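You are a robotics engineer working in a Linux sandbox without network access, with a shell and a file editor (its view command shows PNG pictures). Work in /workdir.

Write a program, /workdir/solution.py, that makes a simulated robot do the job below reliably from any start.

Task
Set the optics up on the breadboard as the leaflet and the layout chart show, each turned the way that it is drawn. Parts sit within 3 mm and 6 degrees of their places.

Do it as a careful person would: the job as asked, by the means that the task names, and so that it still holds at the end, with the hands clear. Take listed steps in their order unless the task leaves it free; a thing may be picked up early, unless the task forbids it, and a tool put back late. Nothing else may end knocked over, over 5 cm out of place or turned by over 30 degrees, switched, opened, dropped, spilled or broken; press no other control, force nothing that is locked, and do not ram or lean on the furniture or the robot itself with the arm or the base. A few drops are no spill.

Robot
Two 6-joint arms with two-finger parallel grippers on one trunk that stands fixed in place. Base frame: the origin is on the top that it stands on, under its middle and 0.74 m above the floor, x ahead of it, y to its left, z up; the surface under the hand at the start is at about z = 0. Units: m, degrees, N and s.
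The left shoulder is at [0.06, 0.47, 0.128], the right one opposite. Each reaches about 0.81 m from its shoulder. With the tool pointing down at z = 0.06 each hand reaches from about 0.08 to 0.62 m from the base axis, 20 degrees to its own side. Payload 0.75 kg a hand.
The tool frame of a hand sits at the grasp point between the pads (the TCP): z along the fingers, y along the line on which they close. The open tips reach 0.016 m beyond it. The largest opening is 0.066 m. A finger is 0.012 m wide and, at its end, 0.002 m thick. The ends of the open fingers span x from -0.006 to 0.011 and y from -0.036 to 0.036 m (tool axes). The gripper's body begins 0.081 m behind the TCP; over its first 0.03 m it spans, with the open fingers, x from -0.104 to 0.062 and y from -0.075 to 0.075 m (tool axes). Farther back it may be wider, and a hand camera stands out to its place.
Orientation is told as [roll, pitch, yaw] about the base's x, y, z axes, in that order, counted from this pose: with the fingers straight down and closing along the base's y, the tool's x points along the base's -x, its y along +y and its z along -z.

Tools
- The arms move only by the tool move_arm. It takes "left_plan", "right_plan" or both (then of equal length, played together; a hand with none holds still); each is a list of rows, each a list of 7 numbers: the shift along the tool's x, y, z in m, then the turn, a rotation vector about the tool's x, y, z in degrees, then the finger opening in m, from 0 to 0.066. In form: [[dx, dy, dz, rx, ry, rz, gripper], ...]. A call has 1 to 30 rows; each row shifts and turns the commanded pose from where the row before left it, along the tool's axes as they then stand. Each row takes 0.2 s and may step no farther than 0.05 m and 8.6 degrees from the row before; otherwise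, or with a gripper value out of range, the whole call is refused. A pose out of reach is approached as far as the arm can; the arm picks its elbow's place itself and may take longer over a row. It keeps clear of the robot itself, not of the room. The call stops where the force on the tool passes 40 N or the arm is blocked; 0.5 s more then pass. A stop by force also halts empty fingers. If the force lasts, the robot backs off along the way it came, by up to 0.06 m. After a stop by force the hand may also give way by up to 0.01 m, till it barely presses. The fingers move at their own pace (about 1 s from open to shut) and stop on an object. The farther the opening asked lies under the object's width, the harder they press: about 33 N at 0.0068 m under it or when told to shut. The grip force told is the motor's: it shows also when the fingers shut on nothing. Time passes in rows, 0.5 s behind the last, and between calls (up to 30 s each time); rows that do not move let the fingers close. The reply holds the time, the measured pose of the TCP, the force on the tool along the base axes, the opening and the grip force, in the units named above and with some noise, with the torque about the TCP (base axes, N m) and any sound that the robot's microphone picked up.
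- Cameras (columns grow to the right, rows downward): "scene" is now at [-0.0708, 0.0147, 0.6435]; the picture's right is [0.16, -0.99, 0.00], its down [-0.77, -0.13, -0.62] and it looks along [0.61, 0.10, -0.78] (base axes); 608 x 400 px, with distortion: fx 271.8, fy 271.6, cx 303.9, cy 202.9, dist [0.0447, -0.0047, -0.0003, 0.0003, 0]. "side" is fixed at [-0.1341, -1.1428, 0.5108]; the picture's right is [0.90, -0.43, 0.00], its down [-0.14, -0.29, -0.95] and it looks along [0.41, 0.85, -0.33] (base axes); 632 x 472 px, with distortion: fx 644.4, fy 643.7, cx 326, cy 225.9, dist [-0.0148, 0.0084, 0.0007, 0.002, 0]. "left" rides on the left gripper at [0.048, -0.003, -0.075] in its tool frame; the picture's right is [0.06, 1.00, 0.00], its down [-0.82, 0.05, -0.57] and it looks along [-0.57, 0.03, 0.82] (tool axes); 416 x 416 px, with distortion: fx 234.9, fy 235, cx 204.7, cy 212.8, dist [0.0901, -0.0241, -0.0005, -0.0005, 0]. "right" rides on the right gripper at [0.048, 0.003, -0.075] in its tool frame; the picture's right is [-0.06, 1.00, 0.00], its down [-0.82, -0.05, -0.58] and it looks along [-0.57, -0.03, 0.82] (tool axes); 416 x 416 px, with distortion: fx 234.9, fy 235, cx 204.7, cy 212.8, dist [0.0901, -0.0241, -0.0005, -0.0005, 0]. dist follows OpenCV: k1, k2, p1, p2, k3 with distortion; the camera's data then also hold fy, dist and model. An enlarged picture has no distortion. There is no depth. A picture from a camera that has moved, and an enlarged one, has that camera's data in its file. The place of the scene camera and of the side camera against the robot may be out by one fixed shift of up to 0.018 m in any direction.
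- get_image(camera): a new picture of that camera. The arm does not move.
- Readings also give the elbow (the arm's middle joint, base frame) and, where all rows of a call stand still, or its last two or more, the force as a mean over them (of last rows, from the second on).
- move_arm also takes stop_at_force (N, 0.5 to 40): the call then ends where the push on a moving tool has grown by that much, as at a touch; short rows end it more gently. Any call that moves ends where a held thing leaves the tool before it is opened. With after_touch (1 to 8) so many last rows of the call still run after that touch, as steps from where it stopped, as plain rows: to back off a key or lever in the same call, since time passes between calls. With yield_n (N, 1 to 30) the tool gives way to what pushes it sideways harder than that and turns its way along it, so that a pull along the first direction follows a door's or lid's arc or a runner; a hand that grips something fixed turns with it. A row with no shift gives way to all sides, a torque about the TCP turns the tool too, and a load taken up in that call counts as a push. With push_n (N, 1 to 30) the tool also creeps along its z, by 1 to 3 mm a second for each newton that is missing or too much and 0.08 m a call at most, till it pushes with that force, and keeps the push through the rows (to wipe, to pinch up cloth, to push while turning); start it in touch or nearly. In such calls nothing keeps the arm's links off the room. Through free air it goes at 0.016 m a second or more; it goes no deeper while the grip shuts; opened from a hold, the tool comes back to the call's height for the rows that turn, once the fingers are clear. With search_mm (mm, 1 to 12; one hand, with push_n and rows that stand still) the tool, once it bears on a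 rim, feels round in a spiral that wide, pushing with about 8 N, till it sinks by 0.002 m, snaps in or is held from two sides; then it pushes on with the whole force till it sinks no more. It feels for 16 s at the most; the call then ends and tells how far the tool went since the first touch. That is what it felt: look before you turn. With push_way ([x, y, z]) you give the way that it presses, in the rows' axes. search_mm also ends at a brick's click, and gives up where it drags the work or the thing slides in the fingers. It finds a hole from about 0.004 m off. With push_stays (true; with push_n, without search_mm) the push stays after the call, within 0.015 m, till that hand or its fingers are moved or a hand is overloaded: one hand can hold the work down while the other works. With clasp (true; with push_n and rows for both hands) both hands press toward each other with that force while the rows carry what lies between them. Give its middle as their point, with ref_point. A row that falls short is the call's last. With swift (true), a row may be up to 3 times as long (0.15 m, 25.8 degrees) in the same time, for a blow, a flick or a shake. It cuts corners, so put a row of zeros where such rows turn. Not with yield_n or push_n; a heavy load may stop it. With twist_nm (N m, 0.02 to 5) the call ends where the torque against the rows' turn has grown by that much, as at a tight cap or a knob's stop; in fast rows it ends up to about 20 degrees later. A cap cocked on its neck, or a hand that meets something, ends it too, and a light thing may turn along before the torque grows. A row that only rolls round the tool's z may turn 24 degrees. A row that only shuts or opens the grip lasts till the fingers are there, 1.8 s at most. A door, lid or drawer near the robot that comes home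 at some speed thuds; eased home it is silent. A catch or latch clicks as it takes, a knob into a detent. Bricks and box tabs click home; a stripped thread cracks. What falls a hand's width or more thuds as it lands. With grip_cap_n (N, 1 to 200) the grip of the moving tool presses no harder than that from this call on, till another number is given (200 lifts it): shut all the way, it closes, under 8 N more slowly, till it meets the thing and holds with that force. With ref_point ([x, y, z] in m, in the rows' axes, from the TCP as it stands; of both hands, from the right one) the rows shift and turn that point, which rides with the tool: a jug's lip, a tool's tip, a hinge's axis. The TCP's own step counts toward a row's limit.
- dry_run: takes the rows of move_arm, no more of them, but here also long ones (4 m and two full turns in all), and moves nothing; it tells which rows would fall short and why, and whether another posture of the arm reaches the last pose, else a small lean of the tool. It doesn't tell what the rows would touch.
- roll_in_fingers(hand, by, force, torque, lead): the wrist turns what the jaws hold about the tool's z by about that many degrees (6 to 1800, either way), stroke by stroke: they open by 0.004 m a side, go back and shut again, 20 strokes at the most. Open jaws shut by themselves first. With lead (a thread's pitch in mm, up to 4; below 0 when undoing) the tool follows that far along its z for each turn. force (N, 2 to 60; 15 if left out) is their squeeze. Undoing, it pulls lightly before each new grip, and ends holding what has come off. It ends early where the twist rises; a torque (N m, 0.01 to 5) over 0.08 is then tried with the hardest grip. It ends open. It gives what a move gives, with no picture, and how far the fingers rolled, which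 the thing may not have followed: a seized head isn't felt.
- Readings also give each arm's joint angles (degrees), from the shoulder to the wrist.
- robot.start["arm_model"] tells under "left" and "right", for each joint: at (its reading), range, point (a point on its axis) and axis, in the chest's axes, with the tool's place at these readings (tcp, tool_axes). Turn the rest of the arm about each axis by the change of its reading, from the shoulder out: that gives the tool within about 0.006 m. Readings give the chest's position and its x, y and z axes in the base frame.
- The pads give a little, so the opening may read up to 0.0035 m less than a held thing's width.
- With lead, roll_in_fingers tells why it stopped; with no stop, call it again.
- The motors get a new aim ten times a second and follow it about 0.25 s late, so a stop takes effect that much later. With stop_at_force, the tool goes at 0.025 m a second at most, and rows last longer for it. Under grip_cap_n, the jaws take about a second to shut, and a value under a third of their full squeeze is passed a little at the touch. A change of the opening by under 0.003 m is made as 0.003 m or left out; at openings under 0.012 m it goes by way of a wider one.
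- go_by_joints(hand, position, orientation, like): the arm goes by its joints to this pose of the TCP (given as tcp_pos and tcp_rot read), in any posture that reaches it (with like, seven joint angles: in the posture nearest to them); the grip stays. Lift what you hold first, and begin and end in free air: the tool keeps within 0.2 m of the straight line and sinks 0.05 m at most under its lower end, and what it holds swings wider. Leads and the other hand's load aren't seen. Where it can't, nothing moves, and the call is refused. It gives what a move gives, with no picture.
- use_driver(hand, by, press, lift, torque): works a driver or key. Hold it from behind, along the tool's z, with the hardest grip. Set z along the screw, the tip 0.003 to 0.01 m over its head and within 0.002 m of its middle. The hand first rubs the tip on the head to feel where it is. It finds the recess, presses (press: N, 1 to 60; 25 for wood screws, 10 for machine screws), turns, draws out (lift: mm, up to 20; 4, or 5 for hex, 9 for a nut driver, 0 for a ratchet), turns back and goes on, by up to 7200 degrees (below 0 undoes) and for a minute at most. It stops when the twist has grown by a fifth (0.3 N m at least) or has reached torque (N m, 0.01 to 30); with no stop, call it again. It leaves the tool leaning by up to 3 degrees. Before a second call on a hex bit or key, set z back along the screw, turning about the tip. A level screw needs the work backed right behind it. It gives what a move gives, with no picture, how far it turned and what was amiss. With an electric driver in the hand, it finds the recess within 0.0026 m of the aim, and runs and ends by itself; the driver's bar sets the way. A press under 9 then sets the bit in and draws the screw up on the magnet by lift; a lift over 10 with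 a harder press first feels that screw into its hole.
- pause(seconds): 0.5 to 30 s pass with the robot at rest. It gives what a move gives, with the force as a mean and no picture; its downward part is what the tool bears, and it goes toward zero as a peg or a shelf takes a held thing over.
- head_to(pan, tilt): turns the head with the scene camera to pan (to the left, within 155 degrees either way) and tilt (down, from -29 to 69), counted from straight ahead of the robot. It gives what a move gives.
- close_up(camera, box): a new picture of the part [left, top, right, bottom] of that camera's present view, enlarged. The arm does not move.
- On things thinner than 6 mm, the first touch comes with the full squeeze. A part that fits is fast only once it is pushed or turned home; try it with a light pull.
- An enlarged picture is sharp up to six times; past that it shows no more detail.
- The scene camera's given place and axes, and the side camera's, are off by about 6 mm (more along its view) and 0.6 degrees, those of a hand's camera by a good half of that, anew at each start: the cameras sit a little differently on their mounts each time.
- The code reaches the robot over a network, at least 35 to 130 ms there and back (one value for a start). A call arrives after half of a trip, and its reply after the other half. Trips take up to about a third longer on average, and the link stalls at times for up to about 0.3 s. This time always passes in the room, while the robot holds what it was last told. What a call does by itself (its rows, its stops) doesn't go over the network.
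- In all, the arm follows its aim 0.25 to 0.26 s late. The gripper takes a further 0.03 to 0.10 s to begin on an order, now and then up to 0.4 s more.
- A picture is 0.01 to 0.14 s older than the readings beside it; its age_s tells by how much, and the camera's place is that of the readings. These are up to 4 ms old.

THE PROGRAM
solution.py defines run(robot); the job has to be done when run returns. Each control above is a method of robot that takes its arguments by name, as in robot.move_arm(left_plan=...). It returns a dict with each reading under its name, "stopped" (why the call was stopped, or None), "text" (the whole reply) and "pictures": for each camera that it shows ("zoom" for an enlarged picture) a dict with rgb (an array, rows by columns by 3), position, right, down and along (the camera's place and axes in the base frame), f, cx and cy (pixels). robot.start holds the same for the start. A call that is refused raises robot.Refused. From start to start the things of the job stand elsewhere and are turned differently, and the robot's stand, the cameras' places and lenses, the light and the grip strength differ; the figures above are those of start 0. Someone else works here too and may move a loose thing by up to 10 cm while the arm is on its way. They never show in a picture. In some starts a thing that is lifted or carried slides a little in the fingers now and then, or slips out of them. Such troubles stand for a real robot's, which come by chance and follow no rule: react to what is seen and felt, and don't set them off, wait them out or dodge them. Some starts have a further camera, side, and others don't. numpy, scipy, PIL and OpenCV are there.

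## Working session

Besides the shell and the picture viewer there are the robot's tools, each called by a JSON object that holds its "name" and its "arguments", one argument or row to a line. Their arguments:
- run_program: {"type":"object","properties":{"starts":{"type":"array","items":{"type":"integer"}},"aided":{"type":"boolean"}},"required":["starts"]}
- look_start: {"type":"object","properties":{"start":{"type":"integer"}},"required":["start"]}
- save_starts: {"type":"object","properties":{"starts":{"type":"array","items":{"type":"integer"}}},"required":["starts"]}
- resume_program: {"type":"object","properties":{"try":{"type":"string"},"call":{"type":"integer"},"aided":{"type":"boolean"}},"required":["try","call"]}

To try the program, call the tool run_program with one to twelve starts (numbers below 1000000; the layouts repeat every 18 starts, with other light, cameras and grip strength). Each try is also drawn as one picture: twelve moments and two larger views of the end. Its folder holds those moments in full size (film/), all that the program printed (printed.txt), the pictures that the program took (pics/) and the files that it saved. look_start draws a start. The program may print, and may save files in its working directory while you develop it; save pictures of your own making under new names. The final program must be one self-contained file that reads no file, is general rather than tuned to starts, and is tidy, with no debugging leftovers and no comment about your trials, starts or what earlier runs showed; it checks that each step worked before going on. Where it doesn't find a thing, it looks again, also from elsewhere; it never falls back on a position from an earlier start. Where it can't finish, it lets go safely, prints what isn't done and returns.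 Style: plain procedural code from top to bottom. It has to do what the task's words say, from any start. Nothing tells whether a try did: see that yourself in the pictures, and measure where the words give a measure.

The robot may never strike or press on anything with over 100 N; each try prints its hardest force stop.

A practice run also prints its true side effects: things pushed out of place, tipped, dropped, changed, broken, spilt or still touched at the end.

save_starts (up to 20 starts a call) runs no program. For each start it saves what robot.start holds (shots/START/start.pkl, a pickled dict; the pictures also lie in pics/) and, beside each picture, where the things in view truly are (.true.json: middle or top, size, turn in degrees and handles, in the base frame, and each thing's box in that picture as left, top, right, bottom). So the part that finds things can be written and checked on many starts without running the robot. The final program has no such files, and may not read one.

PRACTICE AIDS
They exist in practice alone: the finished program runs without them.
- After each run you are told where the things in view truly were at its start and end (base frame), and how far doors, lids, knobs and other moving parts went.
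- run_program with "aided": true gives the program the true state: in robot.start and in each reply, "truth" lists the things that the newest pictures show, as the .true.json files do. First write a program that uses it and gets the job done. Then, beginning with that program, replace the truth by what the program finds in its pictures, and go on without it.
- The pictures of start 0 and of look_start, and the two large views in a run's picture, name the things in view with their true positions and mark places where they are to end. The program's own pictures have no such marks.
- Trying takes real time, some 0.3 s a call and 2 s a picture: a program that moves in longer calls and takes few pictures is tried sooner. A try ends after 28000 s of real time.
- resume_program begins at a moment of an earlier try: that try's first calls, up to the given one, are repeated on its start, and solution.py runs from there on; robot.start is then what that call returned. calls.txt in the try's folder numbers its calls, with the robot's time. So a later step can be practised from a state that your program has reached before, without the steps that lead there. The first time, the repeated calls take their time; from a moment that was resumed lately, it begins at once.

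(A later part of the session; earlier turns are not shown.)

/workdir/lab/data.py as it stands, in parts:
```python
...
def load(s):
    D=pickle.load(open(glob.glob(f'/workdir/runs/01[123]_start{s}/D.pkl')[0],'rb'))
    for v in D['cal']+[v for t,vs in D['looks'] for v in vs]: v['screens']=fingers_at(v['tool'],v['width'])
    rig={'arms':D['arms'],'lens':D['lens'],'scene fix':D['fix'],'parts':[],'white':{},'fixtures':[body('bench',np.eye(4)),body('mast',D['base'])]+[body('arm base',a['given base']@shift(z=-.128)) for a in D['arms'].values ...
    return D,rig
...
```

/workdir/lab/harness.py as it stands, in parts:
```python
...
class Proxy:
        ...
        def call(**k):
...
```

{"name": "run_program", "arguments": {
  "starts": [400,401,402,403,404,405]
}}

```text
start 400: the program ran to its end; ended at 1478 s after 1144 calls; force stops 0; side effects: none; picture: runs/039_start400/film.png
truly, at the start (base frame, m): fibre collimator middle [0.521, -0.33, 0.039], turned 83.0 degrees; half-wave plate middle [0.206, 0.331, 0.041], turned -63.0 degrees; brass iris middle [0.452, -0.378, 0.045], turned 113.0 degrees; silver mirror middle [0.379, 0.136, 0.029], turned -58.0 degrees; silver mirror middle [0.328, -0.195, 0.038], turned -170.0 degrees; silver mirror middle [0.469, 0.427, 0.019], turned -102.0 degrees; quarter-wave plate middle [0.372, -0.389, 0.041], turned -52.0 degrees; focusing lens middle [0.374, 0.042, 0.053], turned 165.0 degrees; red photodiode middle [0.273, 0.449, 0.047], turned 94.0 degrees; beam dump middle [0.44, -0.458, 0.039], turned -112.0 degrees; optical isolator middle [0.056, -0.113, 0.013], turned -122.0 degrees; splitter cube middle [0.079, 0.128, 0.015], turned -169.0 degrees; vapour cell middle [0.232, -0.402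, 0.014], turned 21.0 degrees; magnetic shield middle [0.371, 0.518, 0.017], turned -101.0 degrees; filter block middle [0.223, -0.313, 0.018], turned -60.0 degrees; leaflet middle [0.633, 0.308, 0.133], turned -92.0 degrees
truly, at the end (base frame, m): fibre collimator middle [0.46, 0.22, 0.06], turned -1.0 degrees; half-wave plate middle [0.46, 0.08, 0.061], turned 1.0 degrees; brass iris middle [0.46, 0.01, 0.065], turned 0.0 degrees; silver mirror middle [0.466, -0.125, 0.062], turned -135.0 degrees; silver mirror middle [0.305, 0.233, 0.062], turned 0.0 degrees; silver mirror middle [0.299, -0.126, 0.062], turned 135.0 degrees; quarter-wave plate middle [0.305, 0.124, 0.061], turned 177.0 degrees; focusing lens middle [0.36, -0.05, 0.061], turned 90.0 degrees; red photodiode middle [0.411, -0.05, 0.067], turned -90.0 degrees; beam dump middle [0.25, -0.05, 0.06], turned 90.0 degrees; optical isolator middle [0.46, 0.151, 0.083], turned -90.0 degrees; splitter cube middle [0.305, -0.05, 0.083], turned -90.0 degrees; vapour cell middle [0.305, 0.042, 0.083], turned -90.0 degrees; magnetic shield middle [0.304, 0.043, 0.085], turned 90.0 degrees; filter block middle [0.305, 0.174, 0.083], turned -180.0 degrees; leaflet middle [0.633, 0.308, 0.133], turned -92.0 degrees
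All parts are set up as the chart shows.

start 401: the program ran to its end; ended at 1403 s after 1044 calls; force stops 0; side effects: none; picture: runs/039_start401/film.png
truly, at the start (base frame, m): fibre collimator middle [0.245, -0.104, 0.052], turned 54.0 degrees; half-wave plate middle [0.327, 0.251, 0.053], turned 165.0 degrees; brass iris middle [0.526, -0.148, 0.045], turned -40.0 degrees; silver mirror middle [0.508, -0.003, 0.026], turned 114.0 degrees; silver mirror middle [0.425, -0.125, 0.029], turned 169.0 degrees; silver mirror middle [0.188, 0.303, 0.016], turned -125.0 degrees; quarter-wave plate middle [0.199, -0.292, 0.041], turned 162.0 degrees; focusing lens middle [0.425, 0.478, 0.041], turned -128.0 degrees; red photodiode middle [0.376, 0.545, 0.047], turned 32.0 degrees; beam dump middle [0.518, -0.28, 0.039], turned 125.0 degrees; optical isolator middle [0.573, -0.473, 0.013], turned -8.0 degrees; splitter cube middle [0.203, 0.411, 0.015], turned 118.0 degrees; vapour cell middle [0.167, -0.343, 0.014], turned 174.0 degrees; magnetic shield middle [0.057, 0.297, 0.017], turned 21.0 degrees; filter block middle [0.279, -0.44, 0.018], turned 167.0 degrees; leaflet middle [0.618, 0.278, 0.133], turned -88.0 degrees
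truly, at the end (base frame, m): fibre collimator middle [0.46, 0.219, 0.06], turned 0.0 degrees; half-wave plate middle [0.46, 0.08, 0.061], turned -178.0 degrees; brass iris middle [0.46, 0.01, 0.065], turned -1.0 degrees; silver mirror middle [0.466, -0.125, 0.062], turned -135.0 degrees; silver mirror middle [0.305, 0.233, 0.062], turned -1.0 degrees; silver mirror middle [0.299, -0.126, 0.062], turned 135.0 degrees; quarter-wave plate middle [0.305, 0.124, 0.061], turned 0.0 degrees; focusing lens middle [0.36, -0.05, 0.061], turned 91.0 degrees; red photodiode middle [0.412, -0.049, 0.067], turned -90.0 degrees; beam dump middle [0.249, -0.05, 0.06], turned 90.0 degrees; optical isolator middle [0.46, 0.15, 0.083], turned -90.0 degrees; splitter cube middle [0.305, -0.049, 0.083], turned -90.0 degrees; vapour cell middle [0.305, 0.042, 0.083], turned 90.0 degrees; magnetic shield middle [0.305, 0.042, 0.085], turned -90.0 degrees; filter block middle [0.305, 0.174, 0.083], turned 0.0 degrees; leaflet middle [0.618, 0.278, 0.133], turned -88.0 degrees
All parts are set up as the chart shows.

start 402: the program ran to its end; ended at 1224 s after 1040 calls; force stops 0; side effects: none; picture: runs/039_start402/film.png
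truly, at the start (base frame, m): fibre collimator middle [0.531, -0.142, 0.039], turned -80.0 degrees; half-wave plate middle [0.234, 0.243, 0.053], turned 145.0 degrees; brass iris middle [0.53, -0.06, 0.045], turned 15.0 degrees; silver mirror middle [0.224, 0.4, 0.019], turned -7.0 degrees; silver mirror middle [0.204, -0.136, 0.019], turned -179.0 degrees; silver mirror middle [0.523, 0.218, 0.012], turned -154.0 degrees; quarter-wave plate middle [0.418, -0.058, 0.053], turned 173.0 degrees; focusing lens middle [0.421, 0.401, 0.049], turned -85.0 degrees; red photodiode middle [0.2, 0.35, 0.047], turned 135.0 degrees; beam dump middle [0.381, -0.334, 0.039], turned -145.0 degrees; optical isolator middle [0.457, -0.335, 0.013], turned 33.0 degrees; splitter cube middle [0.4, 0.622, 0.015], turned -9.0 degrees; vapour cell middle [0.121, -0.226, 0.014], turned -63.0 degrees; magnetic shield middle [0.401, 0.545, 0.017], turned -4.0 degrees; filter block middle [0.341, -0.393, 0.018], turned -79.0 degrees; leaflet middle [0.642, 0.333, 0.133], turned -88.0 degrees
truly, at the end (base frame, m): fibre collimator middle [0.46, 0.269, 0.06], turned 0.0 degrees; half-wave plate middle [0.46, 0.13, 0.061], turned 180.0 degrees; brass iris middle [0.46, 0.06, 0.065], turned 0.0 degrees; silver mirror middle [0.299, -0.076, 0.062], turned 134.0 degrees; silver mirror middle [0.305, 0.282, 0.062], turned 1.0 degrees; silver mirror middle [0.466, -0.076, 0.062], turned -134.0 degrees; quarter-wave plate middle [0.305, 0.174, 0.061], turned 180.0 degrees; focusing lens middle [0.36, 0.0, 0.061], turned 90.0 degrees; red photodiode middle [0.411, 0.0, 0.067], turned -90.0 degrees; beam dump middle [0.25, 0.0, 0.06], turned 90.0 degrees; optical isolator middle [0.46, 0.2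, 0.083], turned -90.0 degrees; splitter cube middle [0.305, 0.0, 0.083], turned -90.0 degrees; vapour cell middle [0.305, 0.092, 0.083], turned -90.0 degrees; magnetic shield middle [0.304, 0.092, 0.085], turned -90.0 degrees; filter block middle [0.305, 0.224, 0.083], turned -1.0 degrees; leaflet middle [0.648, 0.332, 0.133], turned -87.0 degrees
Setback: the beam dump has moved.
All parts are set up as the chart shows.

start 403: the program ran to its end; ended at 1508 s after 1172 calls; force stops 0; side effects: none; picture: runs/039_start403/film.png
truly, at the start (base frame, m): fibre collimator middle [0.185, -0.417, 0.039], turned -104.0 degrees; half-wave plate middle [0.207, 0.295, 0.041], turned 30.0 degrees; brass iris middle [0.538, -0.037, 0.045], turned 43.0 degrees; silver mirror middle [0.204, 0.437, 0.012], turned 7.0 degrees; silver mirror middle [0.247, -0.499, 0.019], turned -16.0 degrees; silver mirror middle [0.348, 0.062, 0.029], turned -15.0 degrees; quarter-wave plate middle [0.202, -0.142, 0.041], turned 119.0 degrees; focusing lens middle [0.383, 0.151, 0.053], turned -52.0 degrees; red photodiode middle [0.511, 0.08, 0.047], turned 86.0 degrees; beam dump middle [0.289, -0.381, 0.039], turned -97.0 degrees; optical isolator middle [0.102, -0.178, 0.013], turned 128.0 degrees; splitter cube middle [0.259, 0.534, 0.015], turned 38.0 degrees; vapour cell middle [0.128, -0.278, 0.014], turned -31.0 degrees; magnetic shield middle [0.484, 0.484, 0.017], turned 43.0 degrees; filter block middle [0.42, -0.37, 0.018], turned -41.0 degrees; leaflet middle [0.659, 0.283, 0.133], turned -90.0 degrees
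truly, at the end (base frame, m): fibre collimator middle [0.46, 0.219, 0.06], turned 0.0 degrees; half-wave plate middle [0.46, 0.08, 0.061], turned 180.0 degrees; brass iris middle [0.46, 0.01, 0.065], turned 0.0 degrees; silver mirror middle [0.3, -0.126, 0.062], turned 135.0 degrees; silver mirror middle [0.465, -0.126, 0.062], turned -135.0 degrees; silver mirror middle [0.305, 0.232, 0.062], turned 0.0 degrees; quarter-wave plate middle [0.305, 0.124, 0.061], turned -180.0 degrees; focusing lens middle [0.36, -0.05, 0.061], turned -90.0 degrees; red photodiode middle [0.412, -0.05, 0.067], turned -90.0 degrees; beam dump middle [0.25, -0.05, 0.06], turned 90.0 degrees; optical isolator middle [0.46, 0.15, 0.083], turned -90.0 degrees; splitter cube middle [0.305, -0.05, 0.083], turned 90.0 degrees; vapour cell middle [0.305, 0.042, 0.083], turned 90.0 degrees; magnetic shield middle [0.305, 0.041, 0.085], turned -90.0 degrees; filter block middle [0.305, 0.174, 0.083], turned 180.0 degrees
All parts are set up as the chart shows.

start 404: the program ran to its end; ended at 1687 s after 1272 calls; force stops 0; side effects: none; picture: runs/039_start404/film.png
truly, at the start (base frame, m): fibre collimator middle [0.5, -0.483, 0.039], turned 111.0 degrees; half-wave plate middle [0.521, 0.152, 0.041], turned -36.0 degrees; brass iris middle [0.23, -0.15, 0.057], turned -47.0 degrees; silver mirror middle [0.498, 0.283, 0.016], turned 173.0 degrees; silver mirror middle [0.531, -0.137, 0.017], turned -162.0 degrees; silver mirror middle [0.368, 0.028, 0.029], turned -135.0 degrees; quarter-wave plate middle [0.197, -0.435, 0.041], turned -29.0 degrees; focusing lens middle [0.319, 0.197, 0.053], turned 14.0 degrees; red photodiode middle [0.408,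 0.406, 0.047], turned 68.0 degrees; beam dump middle [0.457, -0.121, 0.052], turned -163.0 degrees; optical isolator middle [0.358, -0.448, 0.013], turned 139.0 degrees; splitter cube middle [0.464, 0.474, 0.015], turned -117.0 degrees; vapour cell middle [0.523, -0.379, 0.014], turned 65.0 degrees; magnetic shield middle [0.325, 0.468, 0.017], turned -48.0 degrees; filter block middle [0.264, -0.418, 0.018], turned -97.0 degrees; leaflet middle [0.67, 0.225, 0.133], turned -90.0 degrees
truly, at the end (base frame, m): fibre collimator middle [0.46, 0.169, 0.06], turned 0.0 degrees; half-wave plate middle [0.46, 0.03, 0.061], turned 0.0 degrees; brass iris middle [0.46, -0.04, 0.065], turned 0.0 degrees; silver mirror middle [0.466, -0.175, 0.062], turned -135.0 degrees; silver mirror middle [0.305, 0.183, 0.062], turned 0.0 degrees; silver mirror middle [0.299, -0.175, 0.062], turned 135.0 degrees; quarter-wave plate middle [0.305, 0.074, 0.061], turned 179.0 degrees; focusing lens middle [0.36, -0.1, 0.061], turned 89.0 degrees; red photodiode middle [0.412, -0.1, 0.067], turned -90.0 degrees; beam dump middle [0.25, -0.1, 0.06], turned 90.0 degrees; optical isolator middle [0.46, 0.1, 0.083], turned -90.0 degrees; splitter cube middle [0.305, -0.1, 0.083], turned 91.0 degrees; vapour cell middle [0.305, -0.008, 0.083], turned -90.0 degrees; magnetic shield middle [0.304, -0.007, 0.085], turned -90.0 degrees; filter block middle [0.305, 0.124, 0.083], turned -180.0 degrees
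Setback: the photodiode does not go in.
Setback: the mirror has slipped out of the fingers.
All parts are set up as the chart shows.

start 405: the program ran to its end; ended at 1934 s after 1662 calls; force stops 2, the hardest at 56 N; side effects: none; picture: runs/039_start405/film.png
truly, at the start (base frame, m): fibre collimator middle [0.232, -0.017, 0.052], turned 53.0 degrees; half-wave plate middle [0.231, 0.24, 0.041], turned -95.0 degrees; brass iris middle [0.451, -0.285, 0.045], turned 42.0 degrees; silver mirror middle [0.357, 0.156, 0.026], turned -177.0 degrees; silver mirror middle [0.272, -0.279, 0.019], turned 86.0 degrees; silver mirror middle [0.233, 0.404, 0.019], turned -94.0 degrees; quarter-wave plate middle [0.191, -0.458, 0.041], turned -57.0 degrees; focusing lens middle [0.411, 0.436, 0.041], turned 131.0 degrees; red photodiode middle [0.52, 0.126, 0.047], turned -21.0 degrees; beam dump middle [0.395, -0.382, 0.047], turned 96.0 degrees; optical isolator middle [0.157, -0.287, 0.013], turned 42.0 degrees; splitter cube middle [0.169, 0.384, 0.015], turned 104.0 degrees; vapour cell middle [0.308, -0.521, 0.014], turned 85.0 degrees; magnetic shield middle [0.481, 0.36, 0.017], turned 7.0 degrees; filter block middle [0.524, -0.335, 0.018], turned -167.0 degrees; layout chart middle [0.669, -0.275, 0.133], turned -90.0 degrees
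truly, at the end (base frame, m): fibre collimator middle [0.46, 0.119, 0.06], turned 0.0 degrees; half-wave plate middle [0.46, -0.02, 0.061], turned -179.0 degrees; brass iris middle [0.46, -0.09, 0.065], turned 0.0 degrees; silver mirror middle [0.305, 0.133, 0.062], turned 0.0 degrees; silver mirror middle [0.466, -0.226, 0.062], turned -135.0 degrees; silver mirror middle [0.299, -0.226, 0.062], turned 135.0 degrees; quarter-wave plate middle [0.305, 0.024, 0.061], turned -180.0 degrees; focusing lens middle [0.36, -0.15, 0.061], turned 91.0 degrees; red photodiode middle [0.411, -0.15, 0.067], turned -90.0 degrees; beam dump middle [0.249, -0.15, 0.06], turned 90.0 degrees; optical isolator middle [0.46, 0.05, 0.083], turned -90.0 degrees; splitter cube middle [0.305, -0.15, 0.083], turned -90.0 degrees; vapour cell middle [0.305, -0.058, 0.083], turned 90.0 degrees; magnetic shield middle [0.306, -0.059, 0.085], turned -90.0 degrees; filter block middle [0.305, 0.074, 0.083], turned -100.0 degrees
Setback: the right arm stopped in row 4 (right hand): the held thing left the tool; the commanded pose is now the measured one.
Setback: the iris has slipped out of the fingers.
Setback: the filter is not where it was.
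Setback: the right arm stopped in row 15 (right hand): the held thing left the tool; the commanded pose is now the measured one.
Setback: the isolator has slipped out of the fingers.
Setback: the right arm stopped in row 2 (right hand): the force on the tool passed its limit at 40 N (the readings are from after the stop); the commanded pose is now the measured one.
Setback: the right arm stopped in row 1 (right hand): the held thing left the tool; the commanded pose is now the measured one.
Setback: the beam dump has slipped out of the fingers.
Setback: the beam dump has moved.
Setback: the beam dump has moved.
Setback: the right arm stopped in row 2 (right hand): the force on the tool passed its limit at 56 N (the readings are from after the stop); the commanded pose is now the measured one.
Setback: the right arm stopped in row 4 (right hand): the held thing left the tool; the commanded pose is now the measured one.
Setback: the beam dump has slipped out of the fingers.
Setback: the beam dump is not where it was.
Setback: the right arm stopped in row 4 (right hand): the held thing left the tool; the commanded pose is now the measured one.
Setback: the beam dump has slipped out of the fingers.
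All parts are set up as the chart shows.
```

View /workdir/runs/039_start405/film.png

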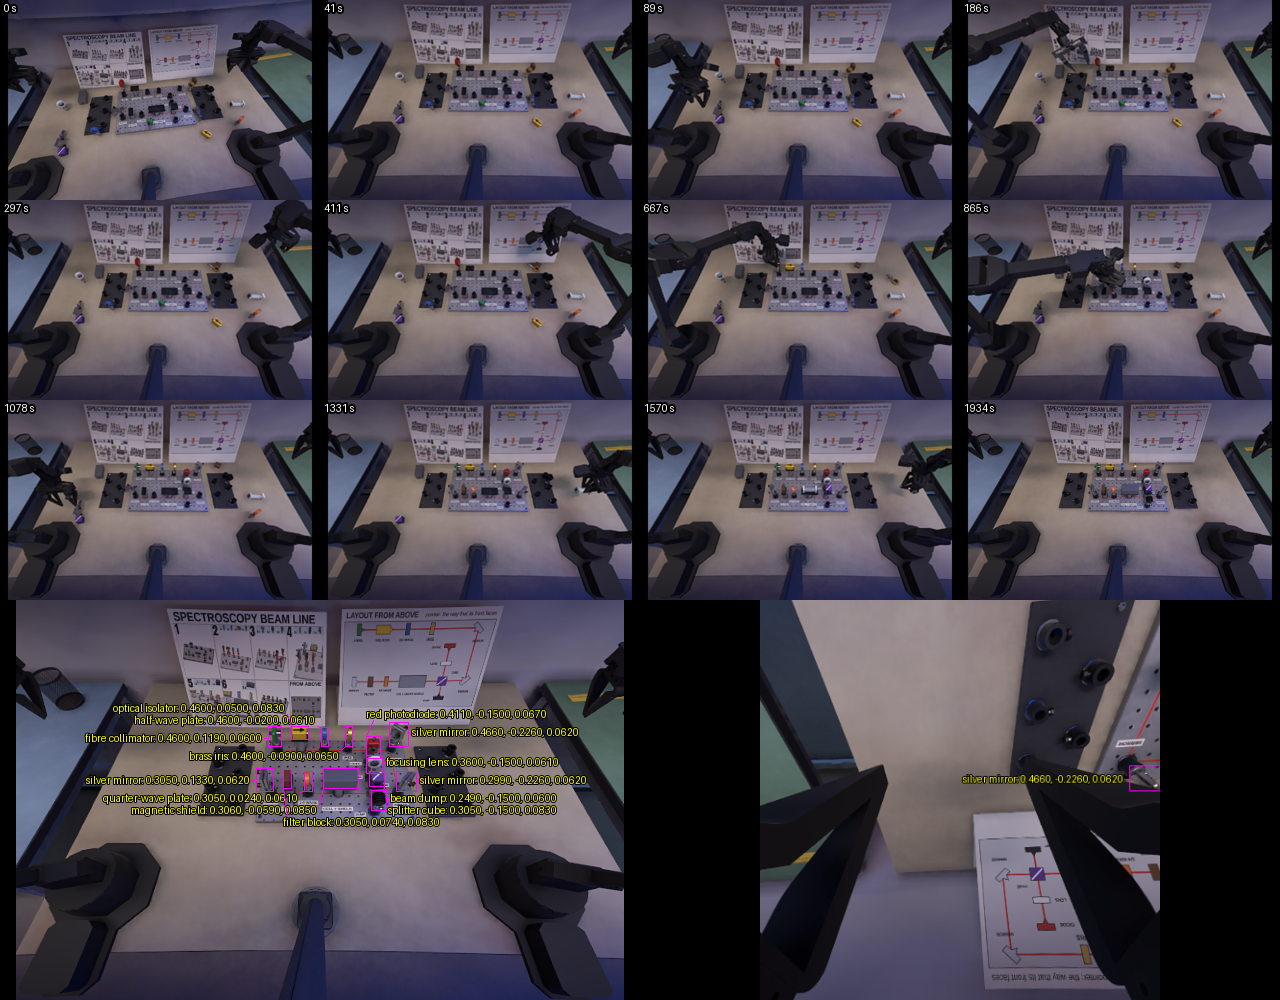

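```bash
cd /workdir; ls runs/039_start405 runs/039_start405/film; ls runs/039_start405/pics | wc -l; head -5 runs/039_start405/calls.txt; grep -n -i "stop\|left the tool" runs/039_start405/calls.txt | head -30
```

```text
runs/039_start405:
calls.txt
film
film.png
pics
printed.txt
solution.py

runs/039_start405/film:
00_0s.png
01_41s.png
02_89s.png
03_186s.png
04_297s.png
05_411s.png
06_667s.png
07_865s.png
08_1078s.png
09_1331s.png
10_1570s.png
11_1934s.png
1374
1 0.9 s go_by_joints
2 2.2 s move_arm
3 3.1 s go_by_joints
4 4.4 s move_arm
5 5.6 s head_to
```

```bash
cd /workdir; cat lab/m.py; cat lab/harness.py; awk '$2>270 && $2<480' runs/039_start405/calls.txt | grep -v move_arm | awk '{printf "%s:%s:%s ", $1,$2,$4}'; echo; ls runs/039_start405/pics | grep png | sed -n 60,200p | tr '\n' ' '
```

```text
import sys,glob,cv2,numpy as np
# m.py run cols size names...
run,cols,size=sys.argv[1],int(sys.argv[2]),int(sys.argv[3]);imgs=[]
d=sorted(glob.glob(f'/workdir/runs/{run}*'),key=len)[0]
for n in sys.argv[4:]:
    for f in sorted(glob.glob(f'{d}/dbg/{n.zfill(4) if n.isdigit() else n}*.jpg')):
        J=cv2.imread(f);h,w=J.shape[:2]
        for part in ([J] if w<1.6*h else [J[:,:h],J[:400,h+104:h+504]]):
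            i=cv2.resize(part,(size,size),interpolation=cv2.INTER_AREA);cv2.putText(i,f.split('/')[-1][:-4],(3,12),0,.45,(0,255,255),1);imgs.append(i)
imgs+=[0*imgs[0]]*(-len(imgs)%cols)
cv2.imwrite('/tmp/m.png',np.vstack([np.hstack(imgs[i:i+cols]) for i in range(0,len(imgs),cols)]))
"""dev only: logging proxy, traces, snapshots"""
import sys,time,pickle,os,builtins,traceback,json; sys.path.insert(0,'/workdir/src')
import numpy as np, cv2
np.set_printoptions(linewidth=200,suppress=True,precision=1)
S=dict(calls=0,t=0,n=0,t0=time.time(),log=None,rig=None)
def log(*a):
    if S['log'] is None: S['log']=open('log.txt','w')
    print(f"[{S['calls']} {time.time()-S['t0']:.0f}s]",*a,file=S['log'],flush=True)
def mm(g): return np.r_[g[:3]*1e3,np.degrees(g[3:])]
class Proxy:
    def __init__(s,r): s.r=r;s.start=r.start;s.Refused=r.Refused
    def __getattr__(s,name):
        f=getattr(s.r,name)
        def call(**k):
            S['calls']+=1
            try: out=f(**k)
            except s.r.Refused as e:
                S['calls']-=1;log('REFUSED',name,e);raise
            S['last']=out
            odd=[l for l in out['text'].split('\n') if not l.startswith(('time_s','left_','right_','chest','head pan')) and l.strip() and 'joints allow' not in l and not l.startswith('stops so far')]
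            if name not in('get_image','close_up','dry_run') and (out['stopped'] or odd):
                key=' '.join(odd)[:300]
                if out['stopped'] or key!=S.get('odd'): log('TEXT',name,out['stopped'],key)
                S['odd']=key
            return out
        return call
def slim(x):
    if isinstance(x,dict): return {k:slim(v) for k,v in x.items() if k not in('model','slopes','robot')}
    if isinstance(x,list): return [slim(v) for v in x]
    return x
def fat(x):
    import c_models
    if isinstance(x,dict):
        for v in list(x.values()): fat(v)
        if 'kind' in x: x['model']=c_models.model_of(x['kind'])
    if isinstance(x,list):
        for v in x: fat(v)
    return x
def SNAP(rig):
    pickle.dump(slim(rig),open(f"snap{S['calls']}.pkl",'wb'));log('SNAP')
def TRACE(what,*a):
    import e_vision as V
    if what in('look','grip','bench','exam'):
        views,thing,others=a[:3];S['n']+=1;views=views if isinstance(views,list) else [views];imgs=[]
        for view in views:
            img=view['rgb'].copy();k=V.visible_edges(thing,view,list(others))
            for u,v in np.round(V.project(view,V.carry(thing['T'],thing['model']['edges']['at'][k]))).astype(int): img[v:v+1,u:u+1]=(0,255,0)
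            imgs.append(img)
        h=max(i.shape[0] for i in imgs);img=np.hstack([np.pad(i,((0,h-i.shape[0]),(0,0),(0,0))) for i in imgs])
        os.makedirs('dbg',exist_ok=True);name=f"dbg/{S['calls']:04d}_{what}"
        cv2.imwrite(name+'.jpg',img[...,::-1],[cv2.IMWRITE_JPEG_QUALITY,92])
        pack=lambda view:{**{k:v for k,v in view.items() if k not in('rgb','bench','covered')},'png':cv2.imencode('.png',view['rgb'])[1],'screens':[dict(kind=o['kind'],T=o['T']) for o in view['screens']]}
        pickle.dump(slim(dict(views=[pack(v) for v in views],thing={k:v for k,v in thing.items() if k!='views'},others=[dict(kind=o['kind'],T=o['T']) for o in others],extra=list(a[3:]))),open(name+'.pkl','wb'))
        log(what,thing['kind'],f"share {thing['share']:.2f} score {thing.get('score',0):.0f}",*[mm(x) if np.ndim(x) else x for x in a[3:]])
    elif what=='trouble':
        if type(a[0]).__name__ not in('Mishap','Refused'): log('PRINT BUG',traceback.format_exc())
    elif what=='afar':
        view,mouth,screens,part=a;hid=[s for s in screens if s['kind']!='bench']+[part]
        about=np.eye(6);about[:3,3:]=np.cross(np.eye(3),mouth).T
        st=about.T@np.diag(4/np.r_[.002,.002,.001,np.radians([.2]*3)]**2)@about
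        b=V.fit(V.body('bench',np.eye(4)),[view],hid,np.geomspace(5,1.5,6),(np.eye(4),st));log('afar',f"{b['share']:.2f}",(V.carry(b['T'],mouth)-mouth)*1e3)
    elif what in('move','carry'):
        m=a[0];p=m['part'];t=lambda T:round(np.degrees(np.arccos(np.clip(-(T@m['grasp'])[2,2],-1,1))))
        log(what.upper(),p['kind'],m['arm']['hand'],f"cost {m['cost']:.1f}/{m['moves']} w{m['width']*1e3:.0f} tilt {t(p['T'])}>{t(m['T'])} from",p['T'][:3,3]*1e3,f"up{p['T'][2,2]:.2f} to",m['T'][:3,3]*1e3,f"up{m['T'][2,2]:.2f}")
    else: log(what,*[mm(x) if isinstance(x,np.ndarray) and x.shape==(6,) else x for x in a])
builtins.TRACE,builtins.SNAP=TRACE,SNAP
def tee():
    p=builtins.print
    def pr(*a,**k):
        if 'file' not in k: log('PRINT',*a)
        p(*a,**k)
    builtins.print=pr

def restore(robot,path):
    import collections;rig=fat(pickle.load(open(path,'rb')));rig['tries']=collections.Counter(rig['tries']);rig['robot']=Proxy(robot);S['calls']=int(path.split('snap')[-1][:-4]);return rig

def RAW(arm,before,aims,pace):
    with open('raw.pkl','ab') as f: pickle.dump((S['calls'],arm['hand'],before,np.array(aims),arm['q'],pace,arm['held']['kind'] if arm['held'] else None),f)
    if time.time()-S['t0']>S.get('limit',9000): raise SystemError('watchdog')
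builtins.RAW=RAW
205:273.3:pause 206:273.4:close_up 208:281.9:pause 209:281.9:close_up 211:285.5:pause 212:285.5:close_up 214:289.4:pause 215:289.5:close_up 217:293.1:pause 218:293.1:close_up 220:298.0:pause 221:298.1:close_up 223:303.7:pause 224:303.8:close_up 226:309.3:pause 227:309.4:close_up 229:313.3:pause 230:313.3:close_up 232:319.2:pause 233:319.2:close_up 235:324.8:pause 236:324.9:close_up 238:328.0:pause 239:328.0:close_up 241:334.1:pause 242:334.2:close_up 244:341.5:pause 245:341.5:close_up 247:348.6:go_by_joints 249:351.8:pause 250:351.9:close_up 252:354.8:pause 253:354.8:close_up 255:357.9:pause 256:358.0:close_up 258:362.5:pause 259:362.6:close_up 261:365.7:pause 262:365.8:close_up 264:369.7:pause 265:369.8:close_up 267:375.0:pause 268:375.1:close_up 270:382.6:go_by_joints 271:382.6:close_up 272:382.7:close_up 273:382.7:close_up 274:382.8:close_up 275:382.8:close_up 277:386.9:pause 278:386.9:close_up 280:390.4:pause 281:390.5:close_up 283:403.4:go_by_joints 284:403.4:close_up 285:403.5:close_up 286:403.5:close_up 287:403.6:close_up 288:403.6:close_up 289:403.7:close_up 290:403.7:close_up 291:403.8:close_up 292:403.8:close_up 293:403.9:close_up 294:403.9:close_up 295:404.0:close_up 296:404.0:close_up 297:404.1:close_up 298:404.1:close_up 299:404.2:close_up 300:404.2:close_up 301:404.3:close_up 302:404.3:close_up 303:404.4:close_up 304:404.4:close_up 305:404.5:close_up 306:404.5:close_up 307:404.6:close_up 308:404.6:close_up 310:412.1:pause 311:412.2:close_up 313:417.3:pause 314:417.4:close_up 316:425.9:go_by_joints 317:425.9:close_up 318:426.0:close_up 319:426.0:close_up 320:426.1:close_up 321:426.1:close_up 323:460.3:pause 324:460.4:close_up 327:463.6:pause 328:463.6:close_up 333:470.0:pause 334:470.1:close_up 
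1033_zoom.png 1037_zoom.png 1038_zoom.png 1041_zoom.png 1042_zoom.png 1051_zoom.png 1057_zoom.png 1060_zoom.png 1061_zoom.png 1062_zoom.png 1063_zoom.png 1064_zoom.png 1065_zoom.png 1068_zoom.png 106_zoom.png 1072_zoom.png 1078_zoom.png 1082_zoom.png 1083_zoom.png 1086_zoom.png 1087_zoom.png 1096_zoom.png 109_zoom.png 1102_zoom.png 1106_zoom.png 1107_zoom.png 1108_zoom.png 1109_zoom.png 1110_zoom.png 1111_zoom.png 1114_zoom.png 1118_zoom.png 1128_zoom.png 1132_zoom.png 1133_zoom.png 1136_zoom.png 1137_zoom.png 113_zoom.png 1146_zoom.png 1152_zoom.png 1155_zoom.png 1156_zoom.png 1157_zoom.png 1158_zoom.png 1159_zoom.png 1160_zoom.png 1163_zoom.png 1167_zoom.png 116_zoom.png 1174_zoom.png 1177_zoom.png 1178_zoom.png 1181_zoom.png 1182_zoom.png 1189_zoom.png 1195_zoom.png 1198_zoom.png 1199_zoom.png 1200_zoom.png 1201_zoom.png 1202_zoom.png 1203_zoom.png 1206_zoom.png 120_zoom.png 1210_zoom.png 1222_zoom.png 1223_zoom.png 1224_zoom.png 1225_zoom.png 1226_zoom.png 1227_zoom.png 1228_zoom.png 1229_zoom.png 1230_zoom.png 1231_zoom.png 1232_zoom.png 1233_zoom.png 1234_zoom.png 1235_zoom.png 1236_zoom.png 1237_zoom.png 1238_zoom.png 1239_zoom.png 123_zoom.png 1240_zoom.png 1241_zoom.png 1242_zoom.png 1243_zoom.png 1244_zoom.png 1245_zoom.png 1246_zoom.png 1249_zoom.png 1252_zoom.png 1256_zoom.png 1259_zoom.png 1260_zoom.png 1261_zoom.png 1262_zoom.png 1263_zoom.png 1266_zoom.png 1269_zoom.png 1270_zoom.png 1271_zoom.png 1272_zoom.png 1273_zoom.png 1276_zoom.png 1279_zoom.png 127_zoom.png 1280_zoom.png 1281_zoom.png 1282_zoom.png 1283_zoom.png 1284_zoom.png 1285_zoom.png 1286_zoom.png 1287_zoom.png 1288_zoom.png 1297_zoom.png 1301_zoom.png 1307_zoom.png 130_zoom.png 1311_zoom.png 1312_zoom.png 1316_zoom.png 1317_zoom.png 1331_zoom.png 1337_zoom.png 1340_zoom.png 1341_zoom.png 1342_zoom.png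 1343_zoom.png 1344_zoom.png 1345_zoom.png 1348_zoom.png 1352_zoom.png 1358_zoom.png 1363_zoom.png 1364_zoom.png 136_zoom.png 1373_zoom.png 1376_zoom.png 
```

```bash
cd /workdir; cat > lab/pm.py <<'E'
import sys,glob,cv2,numpy as np
# pm.py rundir cols size call...  (montage of the program's own pictures)
d,cols,size=sys.argv[1],int(sys.argv[2]),int(sys.argv[3]);imgs=[]
for n in sys.argv[4:]:
    for f in glob.glob(f'/workdir/runs/{d}/pics/{int(n)+1:03d}_*.png'):
        J=cv2.imread(f);h,w=J.shape[:2];s=size/max(h,w);i=np.zeros((size,size,3),'u1');r=cv2.resize(J,None,fx=s,fy=s,interpolation=cv2.INTER_AREA)[:size,:size];i[:r.shape[0],:r.shape[1]]=r
        cv2.putText(i,n,(3,14),0,.5,(0,255,255),1);imgs.append(i)
imgs+=[0*imgs[0]]*(-len(imgs)%cols)
cv2.imwrite('/tmp/m.png',np.vstack([np.hstack(imgs[i:i+cols]) for i in range(0,len(imgs),cols)]))
E
awk '$1>268 && $1<345' runs/039_start405/calls.txt | awk '{printf "%s:%s:%s ", $1,$2,substr($4,1,5)}'; python lab/pm.py 039_start405 4 400 271 278 281 284 311 314 317 324 328 334 335 337
```

```text
269:381.8:move_ 270:382.6:go_by 271:382.6:close 272:382.7:close 273:382.7:close 274:382.8:close 275:382.8:close 276:385.8:move_ 277:386.9:pause 278:386.9:close 279:389.4:move_ 280:390.4:pause 281:390.5:close 282:402.6:move_ 283:403.4:go_by 284:403.4:close 285:403.5:close 286:403.5:close 287:403.6:close 288:403.6:close 289:403.7:close 290:403.7:close 291:403.8:close 292:403.8:close 293:403.9:close 294:403.9:close 295:404.0:close 296:404.0:close 297:404.1:close 298:404.1:close 299:404.2:close 300:404.2:close 301:404.3:close 302:404.3:close 303:404.4:close 304:404.4:close 305:404.5:close 306:404.5:close 307:404.6:close 308:404.6:close 309:411.1:move_ 310:412.1:pause 311:412.2:close 312:416.3:move_ 313:417.3:pause 314:417.4:close 315:425.1:move_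 316:425.9:go_by 317:425.9:close 318:426.0:close 319:426.0:close 320:426.1:close 321:426.1:close 322:459.3:move_ 323:460.3:pause 324:460.4:close 325:461.4:move_ 326:462.5:move_ 327:463.6:pause 328:463.6:close 329:465.0:move_ 330:466.2:move_ 331:467.2:move_ 332:469.0:move_ 333:470.0:pause 334:470.1:close 335:486.1:move_ 336:487.1:pause 337:487.2:close 338:487.2:close 339:489.0:move_ 340:489.9:move_ 341:490.9:move_ 342:491.6:move_ 343:492.6:move_ 344:494.3:move_ 
```

View /tmp/m.png

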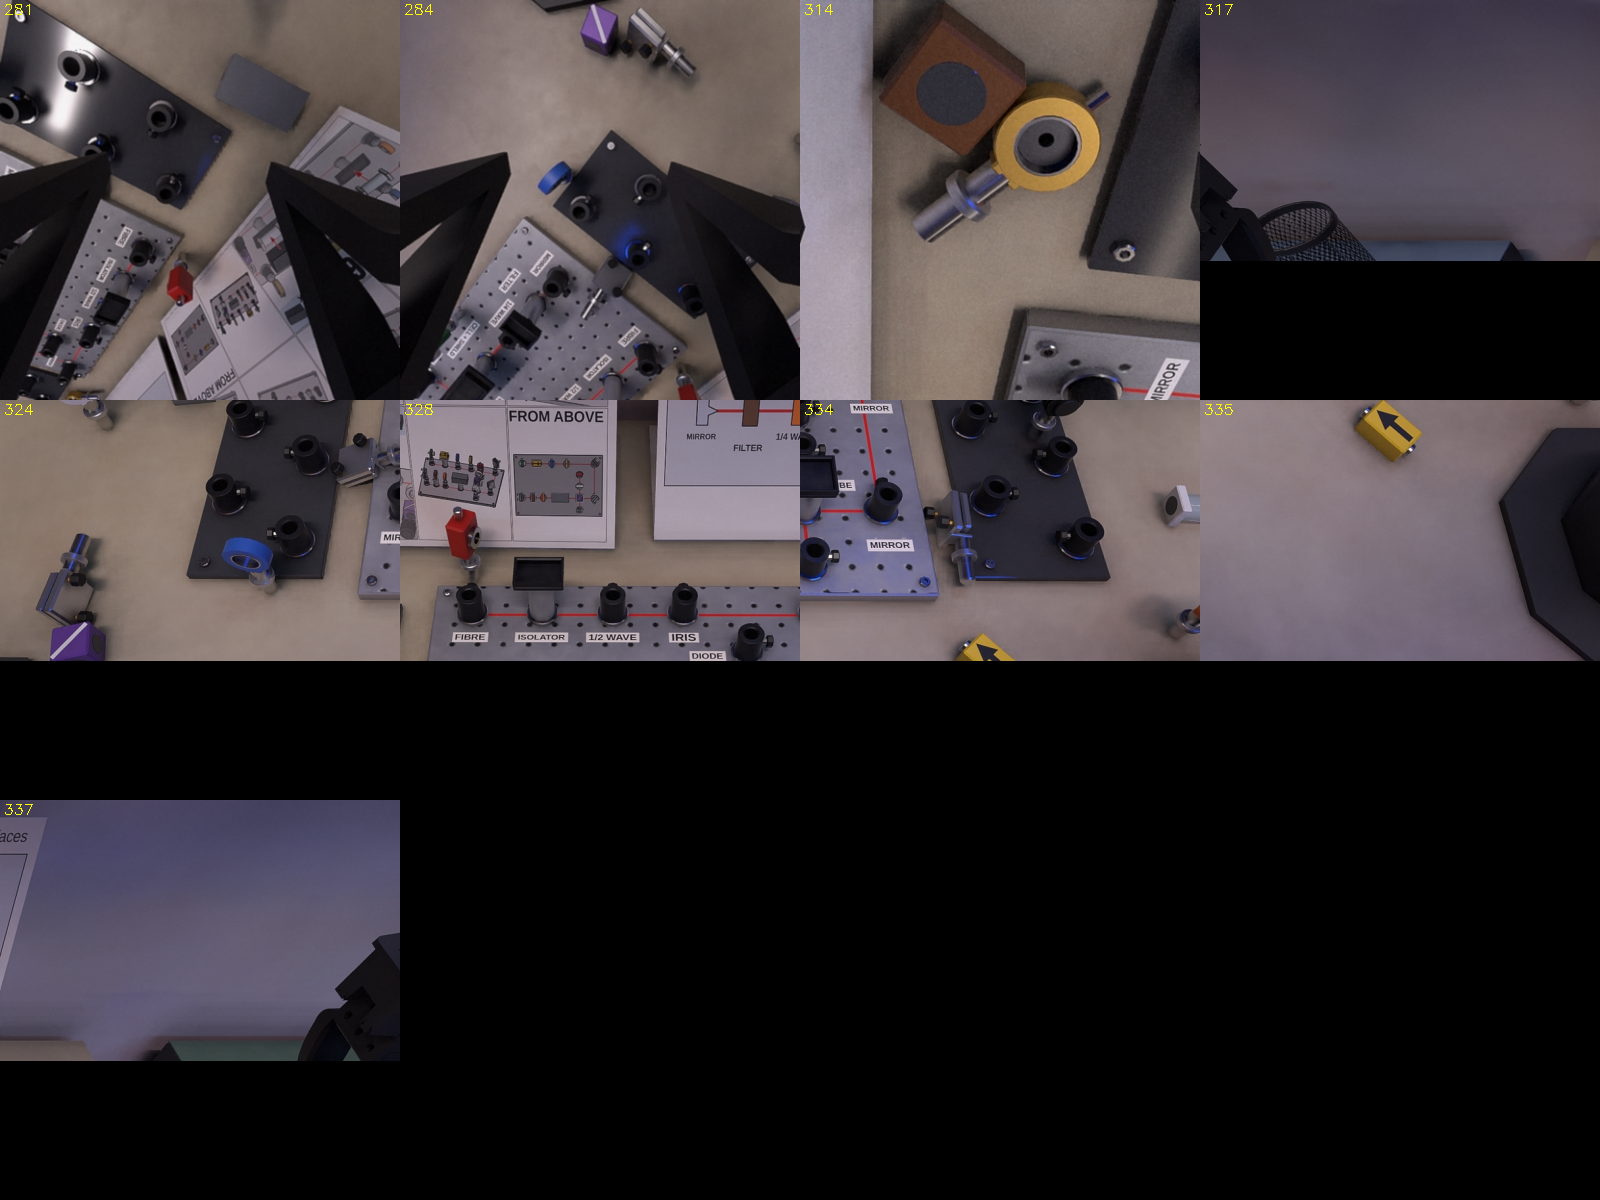

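```bash
cd /workdir; python - <<'E'
import json,glob
f=sorted(glob.glob('shots/0/pics/*scene*.true.json')+glob.glob('shots/0/*scene*.true.json'))
print(f[:2])
d=json.load(open(f[0]))
for t in (d if isinstance(d,list) else d.get('things',d)):
    if 'filter' in str(t) or 'cell' in str(t): print(t)
E
ls runs/039_start405/pics | grep png | sed 's/_.*//' | sort -n | awk '$1>1150' | tr '\n' ' '; sed -n 1,3p runs/039_start405/pics/1302_zoom.json 2>/dev/null | cut -c1-600; tail -3 runs/039_start405/calls.txt
```

```text
['shots/0/pics/000_scene.true.json']
{'name': 'vapour cell', 'centre': [0.485, -0.389, 0.014], 'size': [0.07, 0.028, 0.028], 'yaw': 71.0, 'tilt': 0, 'foot_top_z': [0.0, 0.028], 'box': [456, 197, 488, 218]}
{'name': 'filter block', 'centre': [0.531, -0.268, 0.018], 'size': [0.036, 0.016, 0.036], 'yaw': 66.0, 'tilt': 0, 'foot_top_z': [0.0, 0.036], 'box': [418, 183, 434, 197]}
1152 1155 1156 1157 1158 1159 1160 1163 1167 1174 1177 1178 1181 1182 1189 1195 1198 1199 1200 1201 1202 1203 1206 1210 1222 1223 1224 1225 1226 1227 1228 1229 1230 1231 1232 1233 1234 1235 1236 1237 1238 1239 1240 1241 1242 1243 1244 1245 1246 1249 1252 1256 1259 1260 1261 1262 1263 1266 1269 1270 1271 1272 1273 1276 1279 1280 1281 1282 1283 1284 1285 1286 1287 1288 1297 1301 1307 1311 1312 1316 1317 1331 1337 1340 1341 1342 1343 1344 1345 1348 1352 1358 1363 1364 1373 1376 1377 1378 1379 1380 1383 1387 1393 1394 1395 1396 1397 1400 1404 1410 1413 1414 1417 1418 1434 1435 1438 1439 1456 1457 1460 1461 1468 1474 1477 1478 1479 1480 1481 1482 1485 1489 1498 1499 1500 1501 1502 1503 1504 1505 1506 1507 1508 1509 1510 1511 1512 1513 1514 1515 1516 1517 1518 1519 1520 1521 1522 1525 1528 1531 1532 1533 1534 1535 1539 1542 1543 1544 1545 1546 1547 1548 1549 1550 1551 1552 1553 1554 1555 1556 1557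 1558 1559 1560 1561 1562 1563 1564 1565 1566 1569 1572 1575 1576 1577 1578 1579 1582 1586 1592 1598 1599 1600 1601 1602 1603 1604 1605 1606 1607 1608 1609 1610 1611 1612 1613 1614 1615 1616 1617 1618 1619 1620 1621 1622 1625 1628 1632 1633 1634 1635 1636 1639 1643 1649 1652 1653 1656 1657 1666 1672 1675 1676 1677 1678 1679 1680 1683 1687 1695 1698 1699 1703 1704 1710 1716 1719 1720 1721 1722 1723 1724 1660 1934.3 s close_up
1661 1934.3 s close_up
1662 1934.4 s close_up
```

```bash
cd /workdir; sed -i 's/int(n)+1/int(n)/' lab/pm.py; python lab/pm.py 039_start405 5 320 1206 1210 1249 1252 1256 1266 1269 1276 1279 1297 1301 1307 1311 1312 1316 1331 1337 1348 1352 1358
```

```text
(no output)
```

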